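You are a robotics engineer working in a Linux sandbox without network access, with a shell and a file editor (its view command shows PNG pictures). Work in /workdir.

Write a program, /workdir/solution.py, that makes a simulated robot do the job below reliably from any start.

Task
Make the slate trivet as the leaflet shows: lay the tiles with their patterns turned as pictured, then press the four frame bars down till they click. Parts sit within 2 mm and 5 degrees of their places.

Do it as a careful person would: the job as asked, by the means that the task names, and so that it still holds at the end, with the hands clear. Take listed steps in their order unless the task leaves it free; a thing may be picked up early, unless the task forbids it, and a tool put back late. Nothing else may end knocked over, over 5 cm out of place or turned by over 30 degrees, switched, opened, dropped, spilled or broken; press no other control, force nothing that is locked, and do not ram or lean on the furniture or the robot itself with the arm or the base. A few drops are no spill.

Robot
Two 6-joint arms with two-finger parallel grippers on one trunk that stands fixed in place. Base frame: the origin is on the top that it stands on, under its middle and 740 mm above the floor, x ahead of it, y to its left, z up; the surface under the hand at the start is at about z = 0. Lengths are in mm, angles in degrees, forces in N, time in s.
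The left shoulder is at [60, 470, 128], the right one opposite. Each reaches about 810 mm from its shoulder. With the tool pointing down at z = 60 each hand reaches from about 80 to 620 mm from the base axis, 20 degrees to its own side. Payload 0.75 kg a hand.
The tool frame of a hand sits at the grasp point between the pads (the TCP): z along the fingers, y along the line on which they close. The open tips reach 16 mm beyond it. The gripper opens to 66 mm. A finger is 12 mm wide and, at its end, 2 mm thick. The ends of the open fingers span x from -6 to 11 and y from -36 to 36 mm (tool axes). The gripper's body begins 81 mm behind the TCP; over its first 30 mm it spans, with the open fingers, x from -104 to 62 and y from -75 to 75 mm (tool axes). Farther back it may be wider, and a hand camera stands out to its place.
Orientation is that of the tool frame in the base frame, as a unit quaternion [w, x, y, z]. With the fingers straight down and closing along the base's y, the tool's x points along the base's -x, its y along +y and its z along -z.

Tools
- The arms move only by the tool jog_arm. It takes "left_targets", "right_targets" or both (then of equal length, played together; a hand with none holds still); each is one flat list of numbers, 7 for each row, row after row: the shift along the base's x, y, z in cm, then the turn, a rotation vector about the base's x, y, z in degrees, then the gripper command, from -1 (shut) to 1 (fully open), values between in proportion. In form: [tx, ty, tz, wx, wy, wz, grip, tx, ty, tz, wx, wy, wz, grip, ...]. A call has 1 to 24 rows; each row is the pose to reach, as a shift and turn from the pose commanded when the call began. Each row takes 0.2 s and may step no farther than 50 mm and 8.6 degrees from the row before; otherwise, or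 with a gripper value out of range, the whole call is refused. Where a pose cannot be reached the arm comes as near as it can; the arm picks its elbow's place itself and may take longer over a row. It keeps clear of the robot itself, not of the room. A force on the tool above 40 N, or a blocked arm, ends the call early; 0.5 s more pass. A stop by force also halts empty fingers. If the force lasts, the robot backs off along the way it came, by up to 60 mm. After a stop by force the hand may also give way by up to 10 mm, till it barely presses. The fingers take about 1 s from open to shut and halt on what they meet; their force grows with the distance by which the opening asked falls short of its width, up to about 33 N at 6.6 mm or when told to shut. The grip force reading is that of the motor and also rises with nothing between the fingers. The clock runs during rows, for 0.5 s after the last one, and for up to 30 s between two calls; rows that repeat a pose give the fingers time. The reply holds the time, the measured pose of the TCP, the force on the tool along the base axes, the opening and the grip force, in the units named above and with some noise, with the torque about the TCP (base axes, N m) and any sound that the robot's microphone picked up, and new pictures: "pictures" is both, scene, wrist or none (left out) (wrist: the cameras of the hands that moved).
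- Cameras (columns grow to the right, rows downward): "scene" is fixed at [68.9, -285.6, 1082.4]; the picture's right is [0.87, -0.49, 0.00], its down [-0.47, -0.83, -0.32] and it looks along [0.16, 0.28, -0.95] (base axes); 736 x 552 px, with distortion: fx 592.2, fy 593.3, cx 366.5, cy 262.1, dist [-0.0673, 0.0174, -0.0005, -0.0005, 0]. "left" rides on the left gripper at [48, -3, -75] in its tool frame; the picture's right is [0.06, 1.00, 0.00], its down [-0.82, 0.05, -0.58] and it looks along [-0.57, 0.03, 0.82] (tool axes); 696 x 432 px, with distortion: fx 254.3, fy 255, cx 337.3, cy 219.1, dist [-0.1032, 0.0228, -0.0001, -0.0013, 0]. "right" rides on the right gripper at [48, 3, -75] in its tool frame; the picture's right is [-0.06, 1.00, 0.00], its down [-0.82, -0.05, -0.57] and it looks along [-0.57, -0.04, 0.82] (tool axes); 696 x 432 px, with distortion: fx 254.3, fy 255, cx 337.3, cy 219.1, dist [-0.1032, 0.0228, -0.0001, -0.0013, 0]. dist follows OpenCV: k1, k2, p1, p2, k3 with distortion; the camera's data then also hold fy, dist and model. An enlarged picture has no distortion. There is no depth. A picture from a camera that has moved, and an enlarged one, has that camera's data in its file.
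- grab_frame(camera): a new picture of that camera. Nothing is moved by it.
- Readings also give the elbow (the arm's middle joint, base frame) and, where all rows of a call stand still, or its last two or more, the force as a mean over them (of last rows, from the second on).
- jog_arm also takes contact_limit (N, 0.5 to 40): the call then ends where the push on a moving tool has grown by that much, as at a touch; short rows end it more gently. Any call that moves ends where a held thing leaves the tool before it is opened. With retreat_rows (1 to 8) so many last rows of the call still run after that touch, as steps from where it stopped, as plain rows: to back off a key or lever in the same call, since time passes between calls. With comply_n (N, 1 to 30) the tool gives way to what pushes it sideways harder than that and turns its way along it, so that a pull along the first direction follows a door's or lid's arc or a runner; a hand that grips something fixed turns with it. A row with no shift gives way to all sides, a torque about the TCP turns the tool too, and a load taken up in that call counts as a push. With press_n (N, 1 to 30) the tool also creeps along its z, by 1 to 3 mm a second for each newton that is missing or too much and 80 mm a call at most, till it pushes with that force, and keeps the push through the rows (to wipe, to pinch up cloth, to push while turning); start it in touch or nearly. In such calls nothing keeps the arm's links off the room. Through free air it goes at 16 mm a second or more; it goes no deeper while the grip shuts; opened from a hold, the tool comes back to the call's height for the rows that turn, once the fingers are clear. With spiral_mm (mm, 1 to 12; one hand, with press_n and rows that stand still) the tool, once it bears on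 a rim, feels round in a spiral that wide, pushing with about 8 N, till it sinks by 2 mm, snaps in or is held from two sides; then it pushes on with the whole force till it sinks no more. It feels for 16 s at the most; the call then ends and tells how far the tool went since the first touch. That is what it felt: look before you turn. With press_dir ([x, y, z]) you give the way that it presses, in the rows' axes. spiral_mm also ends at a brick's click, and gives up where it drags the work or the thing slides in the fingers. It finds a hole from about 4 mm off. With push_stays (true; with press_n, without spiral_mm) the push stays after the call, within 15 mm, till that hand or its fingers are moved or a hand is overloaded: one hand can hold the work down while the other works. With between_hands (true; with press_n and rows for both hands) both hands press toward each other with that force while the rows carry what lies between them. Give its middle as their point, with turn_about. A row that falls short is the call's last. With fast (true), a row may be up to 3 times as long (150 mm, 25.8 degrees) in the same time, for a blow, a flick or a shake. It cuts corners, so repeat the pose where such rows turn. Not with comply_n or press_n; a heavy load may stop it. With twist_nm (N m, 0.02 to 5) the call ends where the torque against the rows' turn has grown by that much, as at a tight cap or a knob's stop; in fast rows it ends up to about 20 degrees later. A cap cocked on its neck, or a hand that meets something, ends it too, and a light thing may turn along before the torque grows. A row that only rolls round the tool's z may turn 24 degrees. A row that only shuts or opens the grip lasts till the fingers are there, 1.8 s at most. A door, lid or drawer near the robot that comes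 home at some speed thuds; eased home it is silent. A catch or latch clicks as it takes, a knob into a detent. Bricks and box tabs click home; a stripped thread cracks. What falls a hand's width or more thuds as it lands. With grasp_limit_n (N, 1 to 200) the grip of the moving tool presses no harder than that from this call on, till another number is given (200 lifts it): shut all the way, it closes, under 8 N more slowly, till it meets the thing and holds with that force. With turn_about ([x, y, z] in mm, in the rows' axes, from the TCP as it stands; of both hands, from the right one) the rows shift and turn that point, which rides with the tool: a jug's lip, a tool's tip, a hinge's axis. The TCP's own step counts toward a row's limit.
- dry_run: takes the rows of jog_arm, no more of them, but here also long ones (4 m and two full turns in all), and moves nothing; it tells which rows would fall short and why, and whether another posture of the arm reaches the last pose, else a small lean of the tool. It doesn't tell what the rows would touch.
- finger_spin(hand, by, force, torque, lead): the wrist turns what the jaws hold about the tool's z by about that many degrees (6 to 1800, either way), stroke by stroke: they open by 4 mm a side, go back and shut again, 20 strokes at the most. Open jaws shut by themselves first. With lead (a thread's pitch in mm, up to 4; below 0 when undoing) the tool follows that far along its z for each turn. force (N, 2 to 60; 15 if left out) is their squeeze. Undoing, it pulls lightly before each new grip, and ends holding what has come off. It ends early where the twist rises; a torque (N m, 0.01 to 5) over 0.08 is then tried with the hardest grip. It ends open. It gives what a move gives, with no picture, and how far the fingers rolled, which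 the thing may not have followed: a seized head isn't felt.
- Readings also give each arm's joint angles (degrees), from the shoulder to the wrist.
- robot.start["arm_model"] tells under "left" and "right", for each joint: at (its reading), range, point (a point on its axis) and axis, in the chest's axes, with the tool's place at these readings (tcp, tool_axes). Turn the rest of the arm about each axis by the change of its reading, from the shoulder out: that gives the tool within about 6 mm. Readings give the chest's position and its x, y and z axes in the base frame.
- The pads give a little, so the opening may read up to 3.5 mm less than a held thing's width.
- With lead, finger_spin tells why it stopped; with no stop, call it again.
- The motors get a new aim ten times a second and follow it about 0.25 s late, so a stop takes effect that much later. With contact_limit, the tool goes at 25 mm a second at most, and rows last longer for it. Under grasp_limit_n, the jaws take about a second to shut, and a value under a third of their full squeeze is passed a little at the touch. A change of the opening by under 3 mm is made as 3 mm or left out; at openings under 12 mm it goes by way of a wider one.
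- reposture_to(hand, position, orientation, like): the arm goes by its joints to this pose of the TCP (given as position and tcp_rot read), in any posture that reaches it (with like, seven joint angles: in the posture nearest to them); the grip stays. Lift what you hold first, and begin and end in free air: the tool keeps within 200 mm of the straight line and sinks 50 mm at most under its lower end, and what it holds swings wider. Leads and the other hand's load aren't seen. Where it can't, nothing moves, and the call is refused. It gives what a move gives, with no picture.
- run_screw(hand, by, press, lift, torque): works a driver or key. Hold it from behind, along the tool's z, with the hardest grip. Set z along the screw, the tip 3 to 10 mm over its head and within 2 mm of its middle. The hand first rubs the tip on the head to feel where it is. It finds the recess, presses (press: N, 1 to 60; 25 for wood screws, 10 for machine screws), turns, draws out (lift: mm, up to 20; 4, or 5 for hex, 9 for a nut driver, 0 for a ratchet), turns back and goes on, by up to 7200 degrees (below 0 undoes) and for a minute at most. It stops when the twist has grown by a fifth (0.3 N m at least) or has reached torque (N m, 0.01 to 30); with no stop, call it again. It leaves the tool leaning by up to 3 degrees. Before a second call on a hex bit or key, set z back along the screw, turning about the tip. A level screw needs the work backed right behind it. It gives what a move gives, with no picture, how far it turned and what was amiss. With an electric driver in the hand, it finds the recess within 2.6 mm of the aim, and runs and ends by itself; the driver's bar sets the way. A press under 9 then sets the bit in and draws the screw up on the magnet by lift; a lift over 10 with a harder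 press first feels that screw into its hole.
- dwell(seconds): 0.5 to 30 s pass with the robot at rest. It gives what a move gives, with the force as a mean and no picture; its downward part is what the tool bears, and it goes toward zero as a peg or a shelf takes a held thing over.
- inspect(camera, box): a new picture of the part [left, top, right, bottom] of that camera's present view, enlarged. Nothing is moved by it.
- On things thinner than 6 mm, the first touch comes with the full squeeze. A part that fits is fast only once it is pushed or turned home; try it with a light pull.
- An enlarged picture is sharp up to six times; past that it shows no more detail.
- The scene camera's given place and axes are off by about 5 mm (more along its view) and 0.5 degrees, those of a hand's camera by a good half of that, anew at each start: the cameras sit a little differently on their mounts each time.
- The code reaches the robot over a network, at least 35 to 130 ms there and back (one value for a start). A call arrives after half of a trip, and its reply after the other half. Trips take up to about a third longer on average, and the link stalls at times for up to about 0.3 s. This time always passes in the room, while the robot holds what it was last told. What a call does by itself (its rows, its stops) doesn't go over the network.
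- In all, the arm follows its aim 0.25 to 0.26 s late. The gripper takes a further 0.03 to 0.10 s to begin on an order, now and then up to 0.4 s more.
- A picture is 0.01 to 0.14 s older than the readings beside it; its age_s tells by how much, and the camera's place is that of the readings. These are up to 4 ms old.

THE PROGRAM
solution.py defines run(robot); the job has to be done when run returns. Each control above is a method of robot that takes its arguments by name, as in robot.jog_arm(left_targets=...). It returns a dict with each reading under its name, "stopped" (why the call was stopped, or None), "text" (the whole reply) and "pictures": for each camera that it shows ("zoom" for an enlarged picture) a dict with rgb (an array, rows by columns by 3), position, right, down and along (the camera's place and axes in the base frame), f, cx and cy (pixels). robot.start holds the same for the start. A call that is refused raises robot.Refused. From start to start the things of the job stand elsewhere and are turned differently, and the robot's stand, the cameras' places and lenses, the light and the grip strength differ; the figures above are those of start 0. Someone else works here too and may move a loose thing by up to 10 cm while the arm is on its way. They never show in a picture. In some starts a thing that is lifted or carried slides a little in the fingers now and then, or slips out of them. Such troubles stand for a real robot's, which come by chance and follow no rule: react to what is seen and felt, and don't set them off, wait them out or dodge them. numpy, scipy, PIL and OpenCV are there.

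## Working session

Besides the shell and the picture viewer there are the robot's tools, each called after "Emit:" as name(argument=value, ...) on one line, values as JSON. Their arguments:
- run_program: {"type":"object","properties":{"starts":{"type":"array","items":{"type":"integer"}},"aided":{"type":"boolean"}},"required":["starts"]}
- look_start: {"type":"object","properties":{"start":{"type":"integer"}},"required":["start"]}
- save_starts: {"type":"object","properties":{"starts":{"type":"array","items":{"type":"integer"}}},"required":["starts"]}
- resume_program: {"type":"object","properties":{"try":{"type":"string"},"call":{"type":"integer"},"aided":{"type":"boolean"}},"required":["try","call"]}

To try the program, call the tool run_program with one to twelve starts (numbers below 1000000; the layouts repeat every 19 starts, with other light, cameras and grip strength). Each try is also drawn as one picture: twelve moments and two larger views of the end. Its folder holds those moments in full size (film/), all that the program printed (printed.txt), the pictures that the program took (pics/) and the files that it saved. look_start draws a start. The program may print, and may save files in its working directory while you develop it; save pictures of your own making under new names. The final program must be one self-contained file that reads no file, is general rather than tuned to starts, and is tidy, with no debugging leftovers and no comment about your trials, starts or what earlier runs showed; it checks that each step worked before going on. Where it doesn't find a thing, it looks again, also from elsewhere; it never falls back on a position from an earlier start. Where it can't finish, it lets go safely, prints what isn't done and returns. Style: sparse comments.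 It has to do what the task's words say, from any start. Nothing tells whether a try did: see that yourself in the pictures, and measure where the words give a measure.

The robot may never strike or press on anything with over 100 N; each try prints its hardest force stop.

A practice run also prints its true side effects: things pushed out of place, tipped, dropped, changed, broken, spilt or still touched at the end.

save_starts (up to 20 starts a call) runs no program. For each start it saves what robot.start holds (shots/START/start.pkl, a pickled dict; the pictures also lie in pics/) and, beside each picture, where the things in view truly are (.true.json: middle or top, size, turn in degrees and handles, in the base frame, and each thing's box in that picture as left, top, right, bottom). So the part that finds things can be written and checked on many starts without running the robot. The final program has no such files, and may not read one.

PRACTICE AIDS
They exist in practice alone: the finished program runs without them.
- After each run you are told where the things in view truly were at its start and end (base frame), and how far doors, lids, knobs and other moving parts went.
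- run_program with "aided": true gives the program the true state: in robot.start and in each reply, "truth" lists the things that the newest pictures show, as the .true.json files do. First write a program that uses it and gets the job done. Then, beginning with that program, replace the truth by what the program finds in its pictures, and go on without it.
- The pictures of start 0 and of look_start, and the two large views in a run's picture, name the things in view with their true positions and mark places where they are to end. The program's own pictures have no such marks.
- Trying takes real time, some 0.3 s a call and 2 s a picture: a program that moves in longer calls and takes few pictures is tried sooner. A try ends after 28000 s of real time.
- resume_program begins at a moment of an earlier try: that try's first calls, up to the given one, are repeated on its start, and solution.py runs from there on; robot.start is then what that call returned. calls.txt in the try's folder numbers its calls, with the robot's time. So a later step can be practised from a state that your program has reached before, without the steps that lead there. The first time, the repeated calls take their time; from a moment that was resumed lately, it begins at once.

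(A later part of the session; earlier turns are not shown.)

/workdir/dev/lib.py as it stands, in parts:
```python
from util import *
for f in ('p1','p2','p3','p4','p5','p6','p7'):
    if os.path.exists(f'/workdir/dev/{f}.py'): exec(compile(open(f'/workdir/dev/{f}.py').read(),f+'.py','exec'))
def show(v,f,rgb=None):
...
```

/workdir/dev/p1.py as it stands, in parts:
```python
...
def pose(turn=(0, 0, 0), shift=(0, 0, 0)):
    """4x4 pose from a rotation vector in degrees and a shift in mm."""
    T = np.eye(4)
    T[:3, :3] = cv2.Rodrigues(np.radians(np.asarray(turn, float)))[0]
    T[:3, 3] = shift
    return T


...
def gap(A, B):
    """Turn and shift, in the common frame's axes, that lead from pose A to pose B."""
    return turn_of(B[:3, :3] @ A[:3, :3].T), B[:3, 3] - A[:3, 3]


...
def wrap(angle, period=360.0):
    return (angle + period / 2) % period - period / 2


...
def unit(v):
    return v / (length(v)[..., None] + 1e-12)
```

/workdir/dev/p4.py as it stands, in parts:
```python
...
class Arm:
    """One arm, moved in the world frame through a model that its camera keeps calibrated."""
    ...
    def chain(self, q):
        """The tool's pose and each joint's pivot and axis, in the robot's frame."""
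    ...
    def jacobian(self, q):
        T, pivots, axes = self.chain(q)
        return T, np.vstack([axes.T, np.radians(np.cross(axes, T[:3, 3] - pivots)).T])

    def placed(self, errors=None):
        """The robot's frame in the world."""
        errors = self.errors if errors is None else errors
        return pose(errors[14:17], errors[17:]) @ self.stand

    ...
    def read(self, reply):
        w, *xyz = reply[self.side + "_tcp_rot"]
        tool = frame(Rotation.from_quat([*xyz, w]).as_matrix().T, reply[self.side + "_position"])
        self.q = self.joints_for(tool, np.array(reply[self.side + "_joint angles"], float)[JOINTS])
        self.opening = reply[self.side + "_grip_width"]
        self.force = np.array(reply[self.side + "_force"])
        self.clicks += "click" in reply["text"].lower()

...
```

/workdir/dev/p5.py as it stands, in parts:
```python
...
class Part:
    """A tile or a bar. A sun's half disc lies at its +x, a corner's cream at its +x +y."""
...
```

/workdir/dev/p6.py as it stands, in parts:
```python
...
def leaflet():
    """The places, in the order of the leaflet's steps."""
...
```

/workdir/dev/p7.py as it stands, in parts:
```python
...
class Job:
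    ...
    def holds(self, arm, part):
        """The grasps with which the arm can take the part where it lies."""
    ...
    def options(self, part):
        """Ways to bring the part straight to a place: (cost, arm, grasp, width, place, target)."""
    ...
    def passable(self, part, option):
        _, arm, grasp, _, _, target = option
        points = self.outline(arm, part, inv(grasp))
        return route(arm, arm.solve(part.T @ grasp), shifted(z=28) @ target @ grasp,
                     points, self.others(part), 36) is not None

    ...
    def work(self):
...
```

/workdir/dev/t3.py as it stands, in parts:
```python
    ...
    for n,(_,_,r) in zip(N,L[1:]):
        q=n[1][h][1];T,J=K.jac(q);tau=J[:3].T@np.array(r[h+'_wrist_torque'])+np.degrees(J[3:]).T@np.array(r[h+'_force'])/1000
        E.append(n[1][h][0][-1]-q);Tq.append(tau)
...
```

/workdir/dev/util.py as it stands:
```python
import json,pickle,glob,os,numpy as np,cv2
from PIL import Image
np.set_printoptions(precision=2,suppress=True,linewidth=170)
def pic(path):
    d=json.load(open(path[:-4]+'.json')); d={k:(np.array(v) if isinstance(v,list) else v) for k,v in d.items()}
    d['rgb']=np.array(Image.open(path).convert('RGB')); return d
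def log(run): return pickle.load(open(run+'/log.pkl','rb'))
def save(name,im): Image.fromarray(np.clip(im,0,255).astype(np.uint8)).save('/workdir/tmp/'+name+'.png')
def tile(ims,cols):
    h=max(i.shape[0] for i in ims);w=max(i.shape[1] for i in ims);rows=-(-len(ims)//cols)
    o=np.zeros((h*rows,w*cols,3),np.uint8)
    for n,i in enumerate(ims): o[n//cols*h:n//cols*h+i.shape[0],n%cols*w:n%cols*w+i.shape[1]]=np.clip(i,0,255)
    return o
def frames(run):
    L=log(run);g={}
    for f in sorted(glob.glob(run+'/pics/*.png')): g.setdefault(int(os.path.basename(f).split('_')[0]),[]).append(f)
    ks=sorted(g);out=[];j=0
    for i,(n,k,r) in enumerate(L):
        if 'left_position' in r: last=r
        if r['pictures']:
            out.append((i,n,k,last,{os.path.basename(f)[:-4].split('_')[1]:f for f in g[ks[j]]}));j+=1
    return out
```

```bash
cd /workdir/runs/011_start15; cat printed.txt | grep -v "^\[.*\]   \(base\|part\|hold\)" | cut -c1-170 | head -170
```

```text
[2] fingers left 1.0 [-44.07  -0.77  89.04]
[4] fingers right 1.0 [-47.12   3.59  90.68]
[19] errors [-0.52  0.45 -0.76  1.74  0.94 -0.25 -0.07 -0.13  0.03 -0.16 -0.01  0.14  0.05  1.19  0.    0.02  0.13 -1.57 12.6   0.43] [-331.55    2.87  -21.45]
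[34] errors [  1.22   0.26  -0.37  -3.73  -2.85   2.18   0.13  -0.08   0.19  -0.32  -0.05  -1.06   0.79   1.75  -0.01   0.01   0.12 -13.37   7.7    0.52] [-343.36   -2.  
[61] survey ['corner', 'corner', 'corner', 'corner', 'gray', 'gray', 'long', 'long', 'rust', 'rust', 'rust', 'rust', 'short', 'short', 'sun', 'sun']
[61] TAKE sun left 0.7 [-138.69  -58.22   -3.32] 1 grasp [ 0.  0. 90.] [0. 0. 0.] to [ 0. 26.  5.] True
[69] found again sun [-6.47 31.19 -0.36]
[69] TAKE sun left 0.7 [-145.16  -27.03   -3.69] 0 grasp [0. 0. 0.] [0. 0. 0.] to [ 0. 26.  5.] True
[74]   grasp [ 0.22  0.29 -0.28 -1.56  0.27  0.26] [-0.2  3.2 -1.1]
[75]   width 47.0 [ 0.15  0.19 -0.28 -1.43  0.16  0.35] [-0.4  0.5  0.1]
[85]   inward [ 1. -1.  0.]
[85]   above [ 2.71  2.95 -0.31 -3.15  3.26  5.47] [-2.2  2.9 -0.4]
[86]   down [ 2.33  2.05  0.6  -0.33  1.12  2.67] [-0.3  1.3  9.3]
[87]   slid [ 2.81  2.55  0.07  0.35 -2.62  2.72] [-6.1  9.7  5.2]
[88]   relaxed [ 2.97  2.55  0.07  0.34 -2.68  2.82] [-1.3  2.5  1.5]
[92] LAID [ 0.05  0.25 -0.02] [1.29 1.07 3.27]
[92] TAKE sun right 1.8 [  71.45 -263.71   -5.18] 1 grasp [  0.   0. 180.] [0. 0. 0.] to [  0. -26.   5.] True
[100]   grasp [-0.01 -0.17 -0.13  0.9   0.13  0.42] [-0.1 -0.1  0.5]
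[101]   width 47.0 [-0.01 -0.17 -0.13  0.8   0.13  0.42] [-0.6  0.5  0.6]
[112]   inward [1. 1. 0.]
[112]   above [-2.86  2.52 -0.01 -2.48 -2.17  8.47] [-0.5  0.6 -1. ]
[113]   down [-2.06  2.56  0.06 -2.06 -1.43  3.76] [1.6 1.8 7.6]
[114]   slid [-2.09  2.55  0.01  1.99  1.42  3.2 ] [-4.4 -6.9  0.3]
[115]   relaxed [-2.01  2.63 -0.06  1.77  1.11  1.9 ] [2.7 4.2 1. ]
[119] LAID [-1.11 -0.11  0.08] [ 0.38  0.37 -0.7 ]
[119] TAKE rust right 0.7 [-152.96   39.08   -6.25] 1 grasp [  0.   0. 180.] [0. 0. 0.] to [-52.  26.   5.] True
[131]   grasp [-0.28  0.07  0.08 -0.17 -0.32 -0.5 ] [ 0.9  5.7 -0.2]
[132]   width 47.0 [-0.28  0.08  0.09 -0.27 -0.42 -0.5 ] [0.4 3.3 0. ]
[138]   inward [ 1. -1.  0.]
[138]   above [ 2.59  2.59 -0.25 -1.27  1.77  9.67] [-0.5  2.1 -0.3]
[139]   down [ 2.39  2.25  0.07 -1.93  0.66  3.31] [-0.4 -3.4 10.6]
[140]   slid [ 2.84  2.05  0.45 -1.72  1.01  3.33] [1.4 4.6 5.9]
[141]   slid [ 3.06  2.17  0.46 -1.54  0.62  3.31] [1.  6.2 5.4]
[142]   slid [ 3.04  2.17  0.48 -0.57 -1.6   3.23] [1.3 5.5 5.8]
[143]   slid [ 3.37  2.3   0.38  0.51 -2.08  2.51] [2.  9.6 2.3]
[144]   relaxed [ 3.48  2.3   0.28  0.51 -2.28  2.32] [1.2 3.5 5. ]
[149] LAID [-0.24 -0.47 -0.06] [ 0.17 -0.6   0.75]
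[149] TAKE rust right 1.6 [ -19.23 -178.14   -6.29] 2 grasp [  0.   0. 180.] [0. 0. 0.] to [ 52. -26.   5.] True
[157]   grasp [-0.07  0.04  0.01 -0.14  0.4   0.32] [-1.2 -0.7 -0.2]
[158]   width 47.0 [-0.21  0.12  0.   -0.55  0.56  0.48] [-0.7 -1.1  0.3]
[169]   inward [-1.  1.  0.]
[169]   above [-2.58 -2.6   0.04  2.01 -1.9   9.59] [-0.8 -0.8  0.2]
[170]   down [-2.34 -2.69  0.01  2.56 -1.11  2.51] [-1.9 -2.8 11.4]
[171]   slid [-2.33 -2.69 -0.11  2.76 -1.12  2.51] [-2.2 -5.8  6.7]
[172]   slid [-2.45 -2.7  -0.12  2.86 -1.05  2.51] [ -4.3 -10.8   6.5]
[173]   slid [-2.55 -2.7  -0.24  2.86 -0.98  2.61] [ -4.2 -11.    6.4]
[174]   slid [-2.67 -2.71 -0.25  2.96 -0.81  2.6 ] [ -5.1 -12.8   7.7]
[175]   relaxed [-2.79 -2.71 -0.04  3.25 -0.31  2.7 ] [ 1.1 -1.2  4.2]
[180] LAID [-0.09 -3.29  0.08] [2.31 0.5  1.69]
[180] TAKE rust right 4.6 [  -6.07 -415.56  -17.98] 1 grasp [0. 0. 0.] [0. 0. 0.] to [-52. -26.   5.] True
[191]   grasp [-0.21  0.26  0.08 -0.72 -0.03 -0.54] [-0.2 -1.  -0.1]
[192]   width 47.0 [-0.21  0.26  0.08 -0.71 -0.03 -0.44] [-0.6 -1.   0. ]
[202]   inward [1. 1. 0.]
[202]   above [-2.54  2.69 -0.06 -2.66 -1.18  7.81] [-1.3 -1.9 -1.2]
[203]   down [-2.15  2.04 -0.1  -0.85 -0.86  3.26] [-0.8 -0.2 11.1]
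[204]   slid [-2.9   2.45  0.63  0.93  0.95  2.49] [ -6.2 -11.6   8.8]
[205]   relaxed [-3.03  2.55  0.62  1.02  0.71  2.47] [-0.9 -2.5  4.4]
[209] LAID [-0.44 -0.81 -0.04] [ 0.04 -0.29  0.  ]
[209] TAKE rust left 4.9 [-109.4   283.9    -4.98] 1 grasp [  0.   0. 180.] [0. 0. 0.] to [52. 26.  5.] True
[220]   grasp [-0.07 -0.04  0.05 -1.27 -0.82  0.24] [-0.1  0.3 -0.8]
[221]   width 47.0 [-0.07 -0.04  0.05 -1.06 -0.82  0.24] [ 0.4 -0.4  0. ]
[232]   inward [-1. -1.  0.]
[232]   above [ 2.36 -2.66  0.03  3.16  1.9   8.58] [ 2.1 -3.1  0.2]
[233]   down [ 2.36 -2.67  0.06  2.78  2.61  3.08] [0.1 1.3 7.7]
[234]   slid [ 2.49 -2.66  0.84  2.46  0.11  3.27] [-0.5  3.6  3.3]
[235]   slid [ 2.38 -2.66  1.07  2.26 -0.41  3.17] [-1.   5.6  3.3]
[236]   slid [ 2.5  -2.66  0.95  2.26 -0.48  3.17] [-0.9  7.1  2.8]
[237]   slid [ 2.73 -2.66  0.94  2.34 -0.62  3.25] [-2.8  8.9  4. ]
[238]   relaxed [ 2.84 -2.65  0.94  2.24 -0.58  3.35] [ 1.2 -3.   1. ]
[242] LAID [ 0.35 -3.47 -0.  ] [3.94 0.38 0.97]
[242] TAKE gray left 1.0 [ 76.31 284.09  -5.54] 1 grasp [ 0.  0. 90.] [0. 0. 0.] to [ 0. 78.  5.] True
[250]   grasp [-0.12  0.07  0.23 -1.94  2.01  0.81] [-1.2  0.6 -0.2]
[251]   width 47.0 [-0.12  0.07  0.23 -2.14  2.1   1.02] [-0.6  1.4 -0.3]
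[259]   inward [ 1. -1.  0.]
[259]   above [ 2.45  2.48 -0.43 -1.13  1.44  7.48] [-0.3  0.9 -0.3]
[260]   down [ 1.99  1.99  0.34 -1.    1.14  3.27] [-0.2  0.4  7.6]
[261]   slid [ 2.47  2.48  0.07  0.33 -1.05  2.55] [-7.2  9.7  6.3]
[262]   relaxed [ 2.47  2.48  0.07  0.23 -1.05  2.75] [-2.1  0.9  1.6]
[266] LAID [-0.06 -0.06 -0.04] [ 0.49 -0.89  0.58]
[266] TAKE gray right 1.1 [ -88.91 -180.37   -6.  ] 1 grasp [ 0.  0. 90.] [0. 0. 0.] to [  0. -78.   5.] True
[275]   grasp [ 0.11  0.16  0.09 -1.88  0.8  -0.4 ] [-0.2  0.1 -1. ]
[276]   width 47.0 [-0.04 -0.    0.01 -0.83  0.51 -0.56] [-0.6 -1.6 -0.4]
[284]   inward [1. 1. 0.]
[284]   above [-2.43  2.52 -0.12 -2.34 -2.95  8.51] [-0.9 -1.7 -2. ]
[285]   down [-2.51  2.6  -0.09 -1.81 -2.06  3.68] [-1.5 -3.3  7.5]
[286]   slid [-3.04  3.06 -0.08  0.46 -0.13  2.87] [ -9.8 -13.2  10.8]
[287]   relaxed [-3.04  3.06 -0.08  0.47 -0.33  2.88] [-2.6 -3.   4.2]
[292] LAID [-0.82 -0.01  0.03] [0.37 0.18 0.72]
[292] TAKE corner right 5.1 [  77.57 -191.9    -7.03] 2 grasp [0. 0. 0.] [0. 0. 0.] to [ 52. -78.   5.] True
[299]   grasp [-0.04 -0.07 -0.07  0.1  -1.28  0.29] [-1.2 -1.1  0.7]
[300]   width 47.0 [-0.04 -0.07 -0.07  0.2  -1.28  0.39] [-1.2  0.2  0.2]
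[308]   inward [-1.  1.  0.]
[308]   above [-2.63 -2.31  0.15  1.83 -2.31  7.83] [-2.1 -1.2 -0.5]
[309]   down [-2.1  -2.92  0.24  3.38 -1.15  2.65] [-1.9 -1.6  6.6]
[310]   slid [-2.16 -3.01 -0.26  3.54 -0.14  2.86] [-1.  -5.1  8.2]
[311]   slid [-2.22 -3.09 -0.42  3.54 -0.13  2.89] [-2.1 -6.2  4.5]
[312]   slid [-2.54 -3.11 -0.43  3.56 -0.19  2.92] [-2.  -9.1  5.9]
[313]   slid [-2.54 -3.11 -0.43  3.56 -0.09  2.92] [-3.7 -9.8  6.4]
[314]   relaxed [-2.61 -3.19 -0.43  3.57  0.21  2.95] [-1.  -0.4  3.4]
[318] LAID [ 0.44 -3.61 -0.02] [3.92 0.67 0.5 ]
[318] TAKE corner right 7.3 [ -83.64 -248.98   -8.71] 2 grasp [0. 0. 0.] [-6.  0.  0.] to [-52. -78.   5.] True
[326]   grasp [-0.13  0.36 -0.07  0.61 -1.45 -0.32] [ 1.4  1.  -1.5]
[327]   width 47.0 [-0.04  0.48  0.04  0.38 -1.37 -0.36] [0.6 0.8 0.6]
[335]   inward [1. 1. 0.]
[335]   above [-2.45  2.64  0.02 -1.34 -1.39  8.97] [-0.6  0.  -1.2]
[336]   down [-2.39  2.22 -0.36 -1.71 -1.57  3.39] [-0.9 -2.  14.6]
[337]   slid [-2.69  2.53  0.86 -0.    0.63  3.17] [ -7.4 -12.5  11.1]
[338]   relaxed [-2.71  2.64  0.97  0.08  0.4   3.14] [-0.4 -3.2  5.6]
[342] LAID [-0.25  0.49  0.11] [-0.24 -1.45  0.03]
Traceback (most recent call last):
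  File "solution.py", line 1345, in run
    try: _main(rb)
         ~~~~~^^^^
  File "solution.py", line 1316, in run
    Job(robot).work()
    ~~~~~~~~~~~~~~~^^
  File "solution.py", line 1311, in work
    self.step(kind)
    ~~~~~~~~~^^^^^^
  File "solution.py", line 1288, in step
    (cost, arm, grasp, width, place, target), part = self.choose(loose)
                                                     ~~~~~~~~~~~^^^^^^^
  File "solution.py", line 1096, in choose
    raise Trouble(f"no {parts[0].kind} piece can be reached")
<run_path>.Trouble: no corner piece can be reached
```

View /workdir/runs/011_start15/film.png

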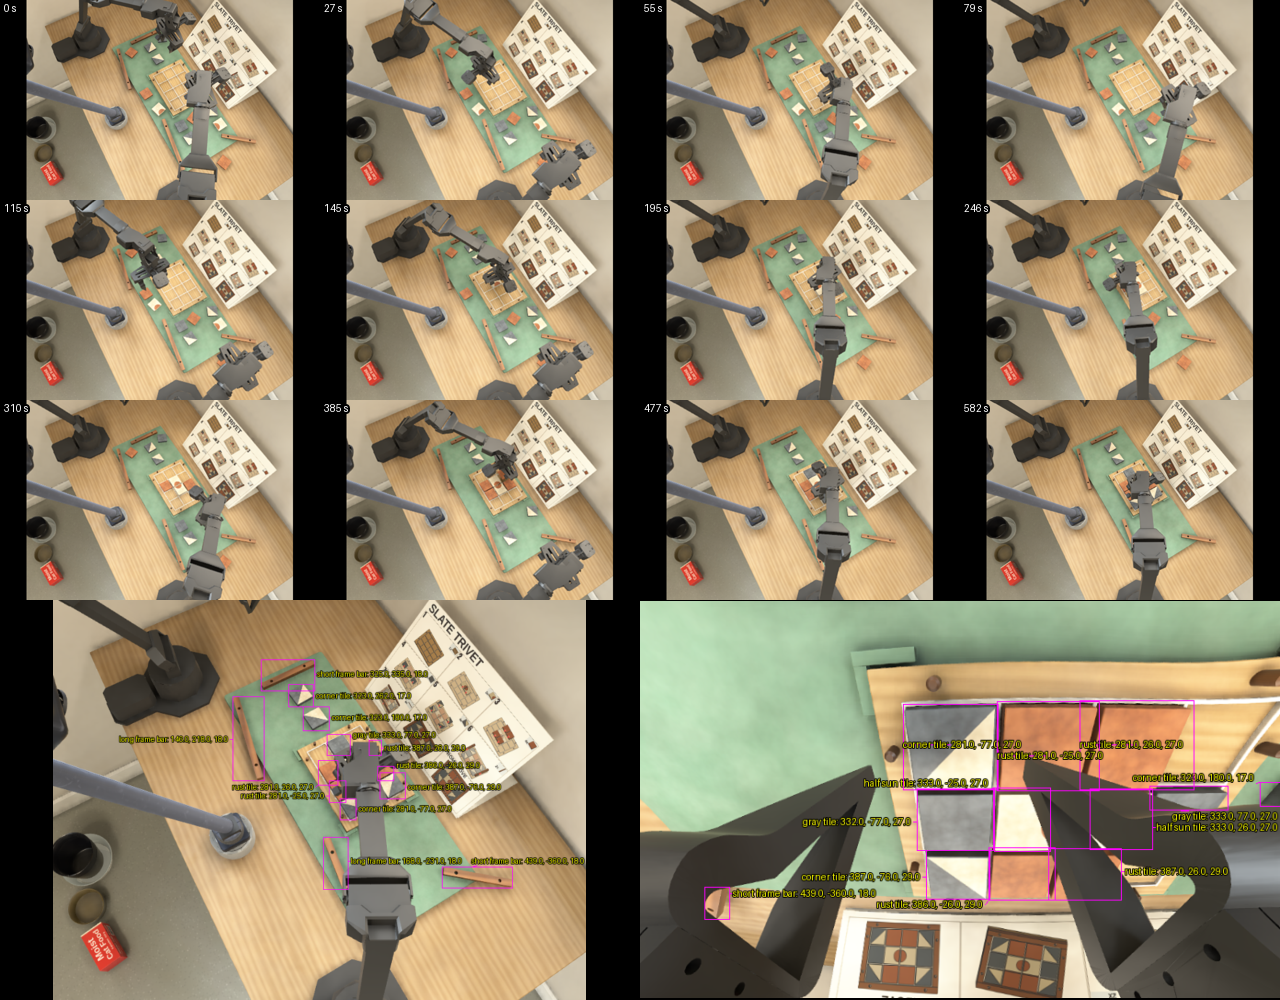

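```bash
cd /workdir/dev; cat > replay.py <<'E'
from lib import *
class Replay:
    def __init__(s,run):
        d=glob.glob(f'/workdir/runs/{int(run):03d}_*')[0];s.L=log(d);s.F={f[0]:f[4] for f in frames(d)};s.i=0;s.start=s.get(0);s.Refused=Exception
    def get(s,i):
        r=dict(s.L[i][2])
        if i in s.F: r['pictures']={c:dict(r['pictures'][c],rgb=pic(f)['rgb']) for c,f in s.F[i].items()}
        return r
    def __getattr__(s,n):
        def g(**k):
            s.i+=1
            if s.i>=len(s.L): raise StopIteration
            assert s.L[s.i][0]==n,(s.i,n,s.L[s.i][0])
            return s.get(s.i)
        return g
E
cat > /workdir/tmp/r.py <<'E'
import sys;sys.path.insert(0,'/workdir/dev')
import lib
from replay import *
lib.say=lambda *a:None
import time;t=time.time()
rb=Replay(11);j=Job(rb);rec=[]
snd=Arm.send
def s2(self,aims):
    snd(self,aims);r=rb.L[rb.i][2];rec.append((rb.i,self.side,self.aim.copy(),self.q.copy(),np.array(r[self.side+'_force']),np.array(r[self.side+'_wrist_torque']),self.jacobian(self.q)[1]))
Arm.send=s2
try: j.work()
except Exception as e: print(repr(e))
print(rb.i,time.time()-t)
j.robot=None
for a in j.arms: a.robot=None
pickle.dump((j,rec),open('/workdir/tmp/j11.pkl','wb'))
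for p in j.parts:
    if p.kind=='corner' and not p.place:
        o=j.options(p);print(p.T[:3,3],[len(j.holds(a,p)) for a in j.arms],len(o),[j.passable(p,x) for x in o[:5]])
print([(p.kind,p.T[:3,3]) for p in j.parts])
E
cd /workdir/dev; python3 /workdir/tmp/r.py
```

```text
Trouble('no corner piece can be reached')
342 64.60414266586304
[ -7.47 179.92  -8.89] [0, 0] 0 []
[ -7.24 263.43  -9.7 ] [0, 0] 0 []
[('rust', array([-51.83,  25.4 ,   5.75])), ('sun', array([  0.38, -25.63,   4.3 ])), ('corner', array([ 55.92, -77.33,   5.5 ])), ('rust', array([55.94, 26.38,  5.97])), ('rust', array([ 54.31, -25.5 ,   6.69])), ('gray', array([ 0.49, 77.11,  5.58])), ('rust', array([-51.96, -26.29,   5.  ])), ('corner', array([ -7.47, 179.92,  -8.89])), ('corner', array([ -7.24, 263.43,  -9.7 ])), ('corner', array([-52.24, -79.45,   5.03])), ('gray', array([  0.37, -77.82,   5.72])), ('short', array([ 108.3 , -362.87,   -5.43])), ('short', array([ -6.09, 336.56,  -3.19])), ('long', array([-163.84, -232.1 ,   -7.83])), ('long', array([-186.95,  218.45,   -8.59])), ('sun', array([ 1.29, 27.07,  8.27]))]
```

```bash
cd /workdir/dev; cat > /workdir/tmp/k.py <<'E'
import sys;sys.path.insert(0,'/workdir/dev')
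from lib import *
import __main__
j,rec=pickle.load(open('/workdir/tmp/j11.pkl','rb'))
for side in('left','right'):
    R=[r for r in rec if r[1]==side]
    D=np.array([r[2]-r[3] for r in R])
    # J: turn(deg)/deg , mm/deg
    Tq=np.array([r[6][:3].T@r[5]+np.degrees(r[6][3:]).T@r[4]/1000 for r in R])
    dD,dT=np.diff(D,axis=0),np.diff(Tq,axis=0)
    m=np.array([abs(b[3]-a[3]).max()<3 and b[0]-a[0]==1 for a,b in zip(R,R[1:])])
    print(side,m.sum())
    for k in range(6):
        s=(dD[m,k]@dT[m,k])/(dD[m,k]@dD[m,k]);print(k,round(s,3),'Nm/deg',round(s*57.3,1),'res',np.std(dT[m,k]-s*dD[m,k]).round(3),'spread',np.std(dT[m,k]).round(3), 'range',abs(dD[m,k]).max().round(2))
for r in rec:
    if 168<=r[0]<=176 or 231<=r[0]<=239: print(r[0],r[3],r[2]-r[3],r[6][:3].T@r[5]+np.degrees(r[6][3:]).T@r[4]/1000,r[4],r[5])
E
python3 /workdir/tmp/k.py; python3 - <<'E'
import pickle
L=pickle.load(open('/workdir/runs/011_start15/log.pkl','rb'))
print(L[170][2]['text'])
E
```

```text
left 35
0 -1.025 Nm/deg -58.7 res 0.34 spread 0.477 range 1.54
1 -1.497 Nm/deg -85.8 res 1.281 spread 1.511 range 1.58
2 -2.36 Nm/deg -135.2 res 0.817 spread 1.398 range 1.41
3 -0.714 Nm/deg -40.9 res 0.165 spread 0.202 range 0.36
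4 -0.909 Nm/deg -52.1 res 0.846 spread 0.876 range 0.69
5 -0.03 Nm/deg -1.7 res 0.025 spread 0.026 range 0.63
right 93
0 -0.855 Nm/deg -49.0 res 0.337 spread 0.453 range 1.72
1 -1.553 Nm/deg -89.0 res 1.564 spread 1.777 range 1.66
2 -2.244 Nm/deg -128.6 res 0.989 spread 1.465 range 1.77
3 -0.352 Nm/deg -20.2 res 0.176 spread 0.183 range 0.36
4 -0.925 Nm/deg -53.0 res 0.876 spread 0.92 range 1.05
5 -0.104 Nm/deg -6.0 res 0.043 spread 0.053 range 1.24
168 [  53.52   44.89   53.81   -0.28   83.51 -126.94] [ 0.06 -1.51  1.88 -0.11 -2.99  0.01] [ 0.33  1.41  1.56  0.08  0.72 -0.04] [-2.9 -3.  -2.2] [ 0.06 -0.07  0.04]
169 [  53.54   45.15   53.58   -0.56   83.85 -126.89] [ 0.02 -1.49  2.14  0.01 -3.28  0.04] [ 0.08  0.06  0.3  -0.    0.31  0.01] [-0.8 -0.8  0.2] [-0.09  0.02 -0.01]
170 [  53.51   45.47   54.34   -0.51   82.52 -126.79] [-0.13 -0.75  2.9   0.22 -3.78  0.22] [ 0.05 -6.04 -2.56 -0.06  0.64 -0.13] [-1.9 -2.8 11.4] [ 0.11 -0.07  0.13]
171 [  53.5    45.51   54.28   -0.51   82.54 -126.7 ] [ 0.87 -0.36  1.68  0.22 -3.19  0.86] [-0.79 -3.18 -0.46 -0.34  1.21 -0.13] [-2.2 -5.8  6.7] [0.04 0.   0.13]
172 [  53.52   45.63   54.05   -0.58   82.74 -126.66] [ 1.14 -0.34  1.63  0.29 -3.24  1.1 ] [-1.45 -2.69  0.85 -0.53  2.2  -0.18] [ -4.3 -10.8   6.5] [0.13 0.02 0.18]
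173 [  53.55   45.74   53.84   -0.64   82.94 -126.51] [ 1.39 -0.29  1.55  0.36 -3.29  1.23] [-1.59 -2.69  0.84 -0.63  2.17 -0.15] [ -4.2 -11.    6.4] [ 0.14 -0.07  0.15]
174 [  53.58   45.89   53.56   -0.71   83.16 -126.48] [ 1.65 -0.28  1.53  0.42 -3.35  1.47] [-1.72 -3.21  0.98 -0.77  2.6  -0.21] [ -5.1 -12.8   7.7] [ 0.08 -0.1   0.21]
175 [  53.61   46.13   53.09   -0.78   83.48 -126.67] [-0.02 -1.73  2.61  0.08 -3.59  0.23] [-0.8  -2.25 -1.11 -0.37  0.11 -0.07] [ 1.1 -1.2  4.2] [-0.03 -0.02  0.07]
176 [  53.59   46.22   53.48   -0.71   82.91 -126.34] [-0.09 -2.16  2.85  0.01 -3.31 -0.16] [-0.42  0.15 -0.41 -0.13 -0.46 -0.01] [ 2.1  1.5 -0.6] [-0.01  0.04  0.01]
231 [  56.16   44.97   54.72   -5.62   80.89 -123.65] [-0.09 -2.14  2.95 -0.26 -3.71  0.14] [ 0.13  0.45 -0.13  0.03 -0.33  0.01] [ 0.9 -1.7 -1. ] [0.06 0.01 0.02]
232 [  56.01   44.99   54.45   -5.88   80.67 -123.77] [-0.01 -2.1   2.98 -0.2  -3.57  0.18] [ 0.03 -0.34 -0.92  0.03 -0.68  0.03] [ 2.1 -3.1  0.2] [0.03 0.07 0.04]
233 [  56.     45.04   55.44   -5.89   79.64 -123.67] [ 0.19 -1.08  3.33  0.02 -3.99  0.35] [-0.5  -3.86 -1.72 -0.33  0.5   0.  ] [0.1 1.3 7.7] [0.25 0.14 0.03]
234 [  56.2    45.69   54.19   -5.94   80.4  -122.72] [ 0.74 -1.3   3.28  0.08 -4.11  0.15] [-0.98 -1.59 -0.19 -0.38  0.63  0.04] [-0.5  3.6  3.3] [-0.02 -0.04  0.04]
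235 [  56.22   45.69   54.19   -5.88   80.31 -122.48] [ 1.01 -1.15  2.99  0.02 -3.87  0.17] [-1.35 -1.52  0.19 -0.47  0.91  0.  ] [-1.   5.6  3.3] [-0.13 -0.05 -0.01]
236 [  56.25   45.8    54.     -5.94   80.49 -122.57] [ 1.26 -1.1   2.89  0.09 -3.9   0.54] [-1.84 -1.18  0.6  -0.65  1.12 -0.03] [-0.9  7.1  2.8] [-0.15 -0.08 -0.05]
237 [  56.3    46.04   53.54   -6.06   80.9  -122.53] [ 1.5  -1.18  3.04  0.22 -4.15  0.78] [-1.58 -1.6   0.91 -0.55  1.66 -0.04] [-2.8  8.9  4. ] [-0.13 -0.06 -0.05]
238 [  56.33   46.11   53.39   -6.12   81.08 -122.5 ] [-0.04 -2.17  3.13 -0.14 -3.75  0.15] [ 0.44 -0.81 -1.07  0.14 -0.63 -0.01] [ 1.2 -3.   1. ] [-0.02  0.04 -0.01]
239 [  56.17   45.43   54.71   -6.21   80.1  -122.68] [ 0.04 -1.83  2.43 -0.06 -3.06  0.27] [-0.    0.69  0.65  0.05  0.21 -0.01] [-0.9  1.3 -1.2] [-0.1  -0.04 -0.02]
time_s: 288.8
left_position: [275.2, 435.7, 240.6]
left_tcp_rot: [0.024, 0.002, 1.0, 0.013]
left_force: [0.0, 0.1, 0.2]
left_mean force: [-0.27, 0.0, -0.12]
left_wrist_torque: [-0.04, -0.02, 0.02]
left_grip_width: 66.0
left_grasp_force: 0.1
left_joint angles: [10.9, -28.3, 0.0, 114.5, -2.0, 91.5, 10.5]
left_elbow: [-28.2, 487.1, 420.0]
right_position: [384.2, -34.4, 45.1]
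right_tcp_rot: [0.019, 1.0, 0.003, -0.009]
right_force: [-1.9, -2.8, 11.4]
right_mean force: [-1.59, -3.63, 11.39]
right_wrist_torque: [0.11, -0.07, 0.13]
right_grip_width: 47.0
right_grasp_force: 29.8
right_joint angles: [53.5, 45.6, 0.0, 54.2, -0.5, 82.6, -126.7]
right_elbow: [211.9, -263.9, 295.9]
right joints allow a turn about the tool's z of: [300.0, -40.0]
chest position: [0.0, 0.0, 127.9]
chest axes: [[1.0, 0.0, 0.0001], [0.0, 1.0, 0.0], [-0.0001, 0.0, 1.0]]
```

```bash
cd /workdir/runs/011_start15; ls; sed -n '1,5p;166,176p' calls.txt | cut -c1-150; python3 - <<'E'
import pickle,numpy as np
L=pickle.load(open('log.pkl','rb'))
for i in range(166,177): print(i,L[i][0],L[i][2].get('time_s'), len(list(L[i][1].values())[0])//7)
print({k:v for k,v in L[0][2].items() if k not in('pictures','text')})
E
```

```text
calls.txt
film
film.png
log.pkl
notes.pkl
pics
printed.txt
solution.py
1 1.2 s jog_arm
2 1.3 s inspect
3 2.5 s jog_arm
4 2.6 s inspect
5 5.9 s jog_arm
166 281.9 s inspect
167 283.7 s jog_arm
168 285.3 s jog_arm
169 286.6 s jog_arm
170 288.8 s jog_arm
171 290.8 s jog_arm
172 292.2 s jog_arm
173 293.5 s jog_arm
174 294.9 s jog_arm
175 295.9 s jog_arm
176 297.7 s jog_arm
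166 inspect None 0
167 jog_arm 283.7 5
168 jog_arm 285.3 5
169 jog_arm 286.6 4
170 jog_arm 288.8 8
171 jog_arm 290.8 7
172 jog_arm 292.2 4
173 jog_arm 293.5 4
174 jog_arm 294.9 4
175 jog_arm 295.9 2
176 jog_arm 297.7 6
{'stopped': None, 'time_s': 0.0, 'left_position': [333.7, 113.6, 224.0], 'left_tcp_rot': [-0.004, 0.003, 1.0, 0.007], 'left_force': [0.3, 0.0, -0.6], 'left_wrist_torque': [-0.01, 0.0, 0.02], 'left_grip_width': 66.0, 'left_grasp_force': 0.0, 'left_joint angles': [52.5, 19.1, 0.0, 64.8, 0.0, 97.0, 52.2], 'left_elbow': [154.1, 346.8, 392.0], 'right_position': [312.5, -162.2, 223.8], 'right_tcp_rot': [-0.006, -0.003, 1.0, -0.006], 'right_force': [0.2, -0.3, -1.5], 'right_wrist_torque': [0.0, 0.01, 0.01], 'right_grip_width': 66.0, 'right_grasp_force': 0.0, 'right_joint angles': [50.6, 8.2, 0.0, 80.5, 0.1, 92.4, 50.2], 'right_elbow': [125.1, -390.9, 416.9], 'chest position': [0.0, 0.0, 127.9], 'chest axes': [[1.0, 0.0004, 0.0], [-0.0004, 1.0, 0.0], [0.0, 0.0, 1.0]], 'arm_model': {'left': {'at': [52.51, 19.14, 0.0, 64.79, -0.02, 97.01, 52.17], 'range': [[-175.0, 175.0], [-104.0, 70.0], [0.0, 0.0], [2.0, 178.0], [-175.0, 175.0], [-105.0, 126.0], [-175.0, 175.0]], 'point': [[60.0, 470.0, -48.0], [60.0, 470.0, 0.0], [60.0, 470.0, 0.0], [154.1, 347.3, 263.9], [275.2, 189.5, 285.1], [335.7, 110.6, 295.6], [334.7, 112.0, 190.9]], 'axis': [[0.0, 0.0, -1.0], [0.7935, 0.6086, 0.0], [0.0, 0.0, 0.0], [0.7935, 0.6086, 0.0], [-0.6052, 0.789, -0.1057], [0.7934, 0.6087, 0.0003], [0.0098, -0.0132, 0.9999]], 'slides': [False, False, False, False, False, False, False], 'tcp': [333.8, 113.2, 95.9], 'tool_axes': [[-0.9999, 0.0051, 0.009], [0.0052, 0.9999, 0.0132], [-0.009, 0.0132, -0.9999]]}, 'right': {'at': [50.57, 8.17, 0.0, 80.45, 0.15, 92.36, 50.23], 'range': [[-175.0, 175.0], [-104.0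, 70.0], [0.0, 0.0], [2.0, 178.0], [-175.0, 175.0], [-105.0, 126.0], [-175.0, 175.0]], 'point': [[60.0, -470.0, -48.0], [60.0, -470.0, 0.0], [60.0, -470.0, 0.0], [124.5, -391.5, 288.5], [251.5, -237.1, 293.3], [315.0, -159.9, 295.7], [313.6, -161.1, 191.0]], 'axis': [[0.0, 0.0, 1.0], [-0.7724, 0.6351, 0.0], [0.0, 0.0, 0.0], [-0.7724, 0.6351, 0.0], [0.6349, 0.7722, 0.024], [-0.7725, 0.635, 0.0026], [-0.0129, -0.0116, -0.9999]], 'slides': [False, False, False, False, False, False, False], 'tcp': [312.5, -162.2, 96.0], 'tool_axes': [[-0.9999, -0.0053, 0.0121], [-0.0054, 0.9999, -0.0115], [-0.0121, -0.0116, -0.9999]]}}}
```

```bash
cd /workdir/dev; cat > state.py <<'E'
import pickle,copy
def get_state(j):
    ix=lambda L,x: next((i for i,y in enumerate(L) if y is x),None)
    return copy.deepcopy(dict(arms=[{k:v for k,v in a.__dict__.items() if k not in('robot','strains')} for a in j.arms],
      parts=[dict({k:v for k,v in p.__dict__.items() if k!='place'},place=ix(j.places,p.place)) for p in j.parts],
      active=ix(j.arms,j.active),held=ix(j.parts,j.held),in_hand=j.in_hand,
      rest={k:v for k,v in j.__dict__.items() if k not in('robot','arms','parts','places','active','held','in_hand')}))
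def set_state(s,robot,fresh=None):
    j=Job.__new__(Job);j.robot=robot;j.places=leaflet();j.arms=[];j.parts=[]
    for d in s['arms']:
        a=Arm.__new__(Arm);a.__dict__.update(d);a.robot=robot;a.strains={};j.arms.append(a)
    for d in s['parts']:
        p=Part(d['kind'],d['T']);p.__dict__.update(d)
        if d['place'] is not None: p.place=j.places[d['place']];p.place.part=p
        j.parts.append(p)
    j.active=None if s['active'] is None else j.arms[s['active']]
    j.held=None if s['held'] is None else j.parts[s['held']];j.in_hand=s['in_hand'];j.__dict__.update(s['rest'])
    return j
E
cat > wrap.py <<'E'

np.set_printoptions(precision=2,suppress=True,linewidth=170)
_look=Arm.look
def _look2(self,*a,**k):
    v=_look(self,*a,**k);rb=self.robot;v.index=len(rb.log)-1
    rb.notes.append(dict(index=v.index,side=self.side,pose=v.pose.copy(),eye=self.eye.copy(),opening=self.opening,q=v.q,tag=getattr(rb,'tag',None) if 'tag' in rb.__dict__ else None,placed=self.placed()))
    return v
Arm.look=_look2
def run(robot):
    global RB
    RB=rb=Log(robot)
    try:
        if 'RESUME' in globals():
            import base64
            rb.base=RESUME_CALL
            rb.job=j=set_state(pickle.loads(base64.b64decode(RESUME)),rb)
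            if 'experiment' in globals(): experiment(j)
            else:
                j.set_up=lambda:None
                first=[1];sv=j.survey
                def survey(*a,**k):
                    if first: first.pop()
                    else: sv(*a,**k)
                j.survey=survey
                j.work()
        else:
            rb.job=j=Job(rb)
            if 'experiment' in globals(): experiment(j)
            else: j.work()
    finally: rb.save()
def say(*a):
    print(f"[{len(RB.log)-1+RB.base}]",*a,flush=True)
def tag(t): RB.tag=t
E
cat > logw.py <<'E'
import pickle
class Log:
    def __init__(s,robot):
        s.r=robot; s.start=robot.start; s.Refused=robot.Refused; s.log=[('start',{},s.strip(robot.start))]; s.last=robot.start; s.notes=[]; s.job=None; s.states={}; s.base=0
    def strip(s,r):
        d={k:v for k,v in r.items() if k!='pictures'}
        d['pictures']={c:{k:v for k,v in p.items() if k!='rgb'} for c,p in (r.get('pictures') or {}).items()}
        return d
    def snap(s):
        if s.job:
            st=get_state(s.job);st['rest']={k:v for k,v in st['rest'].items() if k not in('set_up','survey')}
            s.states[len(s.log)-1+s.base]=st
    def __getattr__(s,n):
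        f=getattr(s.r,n)
        def g(**k):
            s.snap()
            r=f(**k); s.log.append((n,k,s.strip(r)))
            if 'left_position' in r: s.last=r
            return r
        return g
    def save(s):
        s.snap()
        for n in('log','notes','states'): pickle.dump(getattr(s,n),open(n+'.pkl','wb'))
E
sed -i "s/if k not in('robot','arms','parts','places','active','held','in_hand')/if k not in('robot','arms','parts','places','active','held','in_hand','set_up','survey')/" state.py
cat > mk.sh <<'E'
cd /workdir/dev; cat p1.py p2.py p3.py p4.py p5.py p6.py p7.py logw.py state.py $@ wrap.py > ../solution.py; python3 -m py_compile ../solution.py
E
cat > res.py <<'E'
import sys,glob,pickle,base64
d=glob.glob(f'/workdir/runs/{int(sys.argv[1]):03d}_*')[0];s=pickle.load(open(d+'/states.pkl','rb'))[int(sys.argv[2])]
open('/workdir/dev/R.py','w').write(f'\nRESUME_CALL={sys.argv[2]}\nRESUME={base64.b64encode(pickle.dumps(s))!r}\n');print(d)
E
sed -i "s/'p6','p7')/'p6','p7','state')/" lib.py
cat > /workdir/tmp/r.py <<'E'
import sys;sys.path.insert(0,'/workdir/dev')
import lib
from replay import *
lib.say=lambda *a:None
S={};ga=Replay.__getattr__
def g2(s,n):
    f=ga(s,n)
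    def h(**k):
        S[s.i]=get_state(j);return f(**k)
    return h
Replay.__getattr__=g2
rb=Replay(11);j=Job(rb)
try: j.work()
except Exception as e: print(repr(e))
S[rb.i]=get_state(j)
pickle.dump(S,open('/workdir/runs/011_start15/states.pkl','wb'))
E
python3 /workdir/tmp/r.py
cat > x1.py <<'E'

def experiment(j):
    arm=j.active;q0=arm.q.copy();T0=arm.chain(q0)[0];side=arm.side
    def st(d,name=''):
        r=j.robot.jog_arm(**{side+'_targets':[*(np.array(d,float)/10),0,0,0,arm.grip/33-1]*5})
        arm.read(r);st.c=st.c+d
        say(name,'cmd',st.c,'mv',np.r_[gap(T0,arm.chain(arm.q)[0])],'dq',arm.q-q0,'F',np.array(r[side+'_mean force']),r[side+'_wrist_torque'])
    st.c=np.zeros(3)
    say('q',q0)
    st((0,0,0))
    for _ in range(5): st((0,0,-4))
    rad=unit(np.r_[(T0[:3,3]-arm.pivots[0])[:2],0]);tan=np.cross(Z,rad);say(rad,tan)
    for v in(tan,rad):
        for s in (1,1,1,1,-1,-1,-1,-1,-1,-1,-1,-1,1,1,1,1): st(v*s*3)
        say('')
    for _ in range(9): st((0,0,3))
E
python3 res.py 11 205; sh mk.sh R.py x1.py
```

```text
Trouble('no corner piece can be reached')
/workdir/runs/011_start15
```

Emit:
resume_program(try="runs/011_start15", call=205)

```text
start 15: the program crashed; ended at 387 s after 25 calls; force stops 1, the hardest at 40 N; side effects: trivet tile10 is still touched; picture: runs/012_start15/film.png
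truly, at the start (base frame, mm): corner tile middle [323.0, 180.0, 17.0], turned 2.0 degrees; rust tile middle [222.0, 283.0, 17.0], turned 23.0 degrees; rust tile middle [312.0, -178.0, 17.0], turned 112.0 degrees; corner tile middle [408.0, -191.0, 17.0], turned 153.0 degrees; gray tile middle [407.0, 283.0, 17.0], turned 69.0 degrees; half sun tile middle [403.0, -262.0, 17.0], turned -178.0 degrees; half sun tile middle [193.0, -58.0, 17.0], turned -75.0 degrees; gray tile middle [243.0, -180.0, 17.0], turned -93.0 degrees; corner tile middle [248.0, -248.0, 17.0], turned -176.0 degrees; rust tile middle [179.0, 41.0, 17.0], turned -175.0 degrees; rust tile middle [325.0, -413.0, 5.0], turned 20.0 degrees; corner tile middle [323.0, 262.0, 17.0], turned -86.0 degrees; long frame bar middle [146.0, 218.0, 18.0], turned 79.0 degrees; long frame bar middle [168.0, -231.0, 18.0], turned 81.0 degrees; short frame bar middle [325.0, 335.0, 18.0], turned -90.0 degrees; short frame bar middle [439.0, -360.0, 18.0], turned -130.0 degrees
truly, at the end (base frame, mm): corner tile middle [323.0, 181.0, 17.0], turned 2.0 degrees; rust tile middle [222.0, 284.0, 17.0], turned 23.0 degrees; rust tile middle [386.0, -23.0, 29.0], turned 90.0 degrees; corner tile middle [408.0, -190.0, 17.0], turned 153.0 degrees; gray tile middle [407.0, 284.0, 17.0], turned 69.0 degrees; half sun tile middle [333.0, -23.0, 27.0], turned 90.0 degrees; half sun tile middle [333.0, 27.0, 27.0], turned -90.0 degrees; gray tile middle [243.0, -179.0, 17.0], turned -93.0 degrees; corner tile middle [248.0, -247.0, 17.0], turned -176.0 degrees; rust tile middle [281.0, 28.0, 27.0], turned -180.0 degrees; rust tile middle [281.0, -25.0, 29.0], turned 0.0 degrees; corner tile middle [323.0, 263.0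, 17.0], turned -86.0 degrees; long frame bar middle [146.0, 219.0, 18.0], turned 79.0 degrees; long frame bar middle [168.0, -230.0, 18.0], turned 81.0 degrees; short frame bar middle [325.0, 336.0, 18.0], turned -90.0 degrees; short frame bar middle [439.0, -359.0, 18.0], turned -130.0 degrees
, 0.06, 0.11]
[220]  cmd [  2.65  -1.4  -20.  ] mv [ 0.98 -0.42  0.87  1.2  -0.7  -0.3 ] dq [-0.17 -0.71  1.27  0.04 -1.52 -1.18] F [ -6.83 -13.64  21.19] [0.36, 0.06, 0.1]
[221]  cmd [  5.31  -2.8  -20.  ] mv [ 1.11 -0.41  1.09  1.4  -0.6  -0.4 ] dq [-0.2  -0.73  1.32  0.09 -1.64 -1.46] F [ -7.78 -13.2   21.57] [0.45, 0.17, 0.18]
[222]  cmd [  7.96  -4.2  -20.  ] mv [ 1.24 -0.4   1.42  1.5  -0.6  -0.3 ] dq [-0.23 -0.79  1.4   0.13 -1.74 -1.85] F [ -9.06 -15.21  19.88] [0.49, 0.08, 0.15]
[223]  cmd [ 10.61  -5.6  -20.  ] mv [ 1.27 -0.39  1.88  1.6  -0.6  -0.8 ] dq [-0.23 -0.73  1.4   0.11 -1.78 -2.31] F [ -8.54 -13.    22.34] [0.46, 0.14, 0.16]
[224]  cmd [  7.96  -4.2  -20.  ] mv [ 1.39 -0.39  1.87  1.6  -0.7  -0.8 ] dq [-0.26 -0.82  1.56  0.17 -1.94 -2.36] F [ -8.59 -13.44  22.12] [0.44, 0.16, 0.21]
[225]  cmd [  5.31  -2.8  -20.  ] mv [ 1.39 -0.39  1.87  1.6  -0.7  -0.8 ] dq [-0.26 -0.82  1.56  0.17 -1.94 -2.36] F [ -8.04 -13.96  20.94] [0.49, 0.12, 0.16]
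[226]  cmd [  2.65  -1.4  -20.  ] mv [ 1.26 -0.4   1.65  1.6  -0.7  -0.8 ] dq [-0.24 -0.76  1.45  0.12 -1.81 -2.09] F [ -7.76 -14.08  21.46] [0.42, 0.12, 0.19]
[227]  cmd [ -0.   0. -20.] mv [ 1.13 -0.52  1.44  1.4  -0.7  -0.8 ] dq [-0.16 -0.76  1.44 -0.02 -1.78 -1.75] F [ -7.   -15.12  21.61] [0.45, 0.12, 0.23]
[227] 
[228]  cmd [  1.4    2.65 -20.  ] mv [ 0.9  -0.41  1.45  1.4  -0.3  -0.6 ] dq [-0.13 -0.51  0.98 -0.05 -1.31 -1.68] F [-10.34 -20.97  21.01] [0.54, 0.07, 0.2]
[229]  cmd [  2.8    5.31 -20.  ] mv [ 0.44 -0.18  1.47  1.7   0.4  -0.2 ] dq [-0.1   0.    0.   -0.1  -0.34 -1.59] F [-12.53 -25.42  22.88] [0.53, 0.09, 0.22]
Traceback (most recent call last):
  File "solution.py", line 1393, in run
    if 'experiment' in globals(): experiment(j)
                                  ~~~~~~~~~~^^^
  File "solution.py", line 1374, in experiment
    for s in (1,1,1,1,-1,-1,-1,-1,-1,-1,-1,-1,1,1,1,1): st(v*s*3)
                                                        ~~^^^^^^^
  File "solution.py", line 1367, in st
    say(name,'cmd',st.c,'mv',np.r_[gap(T0,arm.chain(arm.q)[0])],'dq',arm.q-q0,'F',np.array(r[side+'_mean force']),r[side+'_wrist_torque'])
                                                                                           ~^^^^^^^^^^^^^^^^^^^^
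KeyError: 'right_mean force'
```

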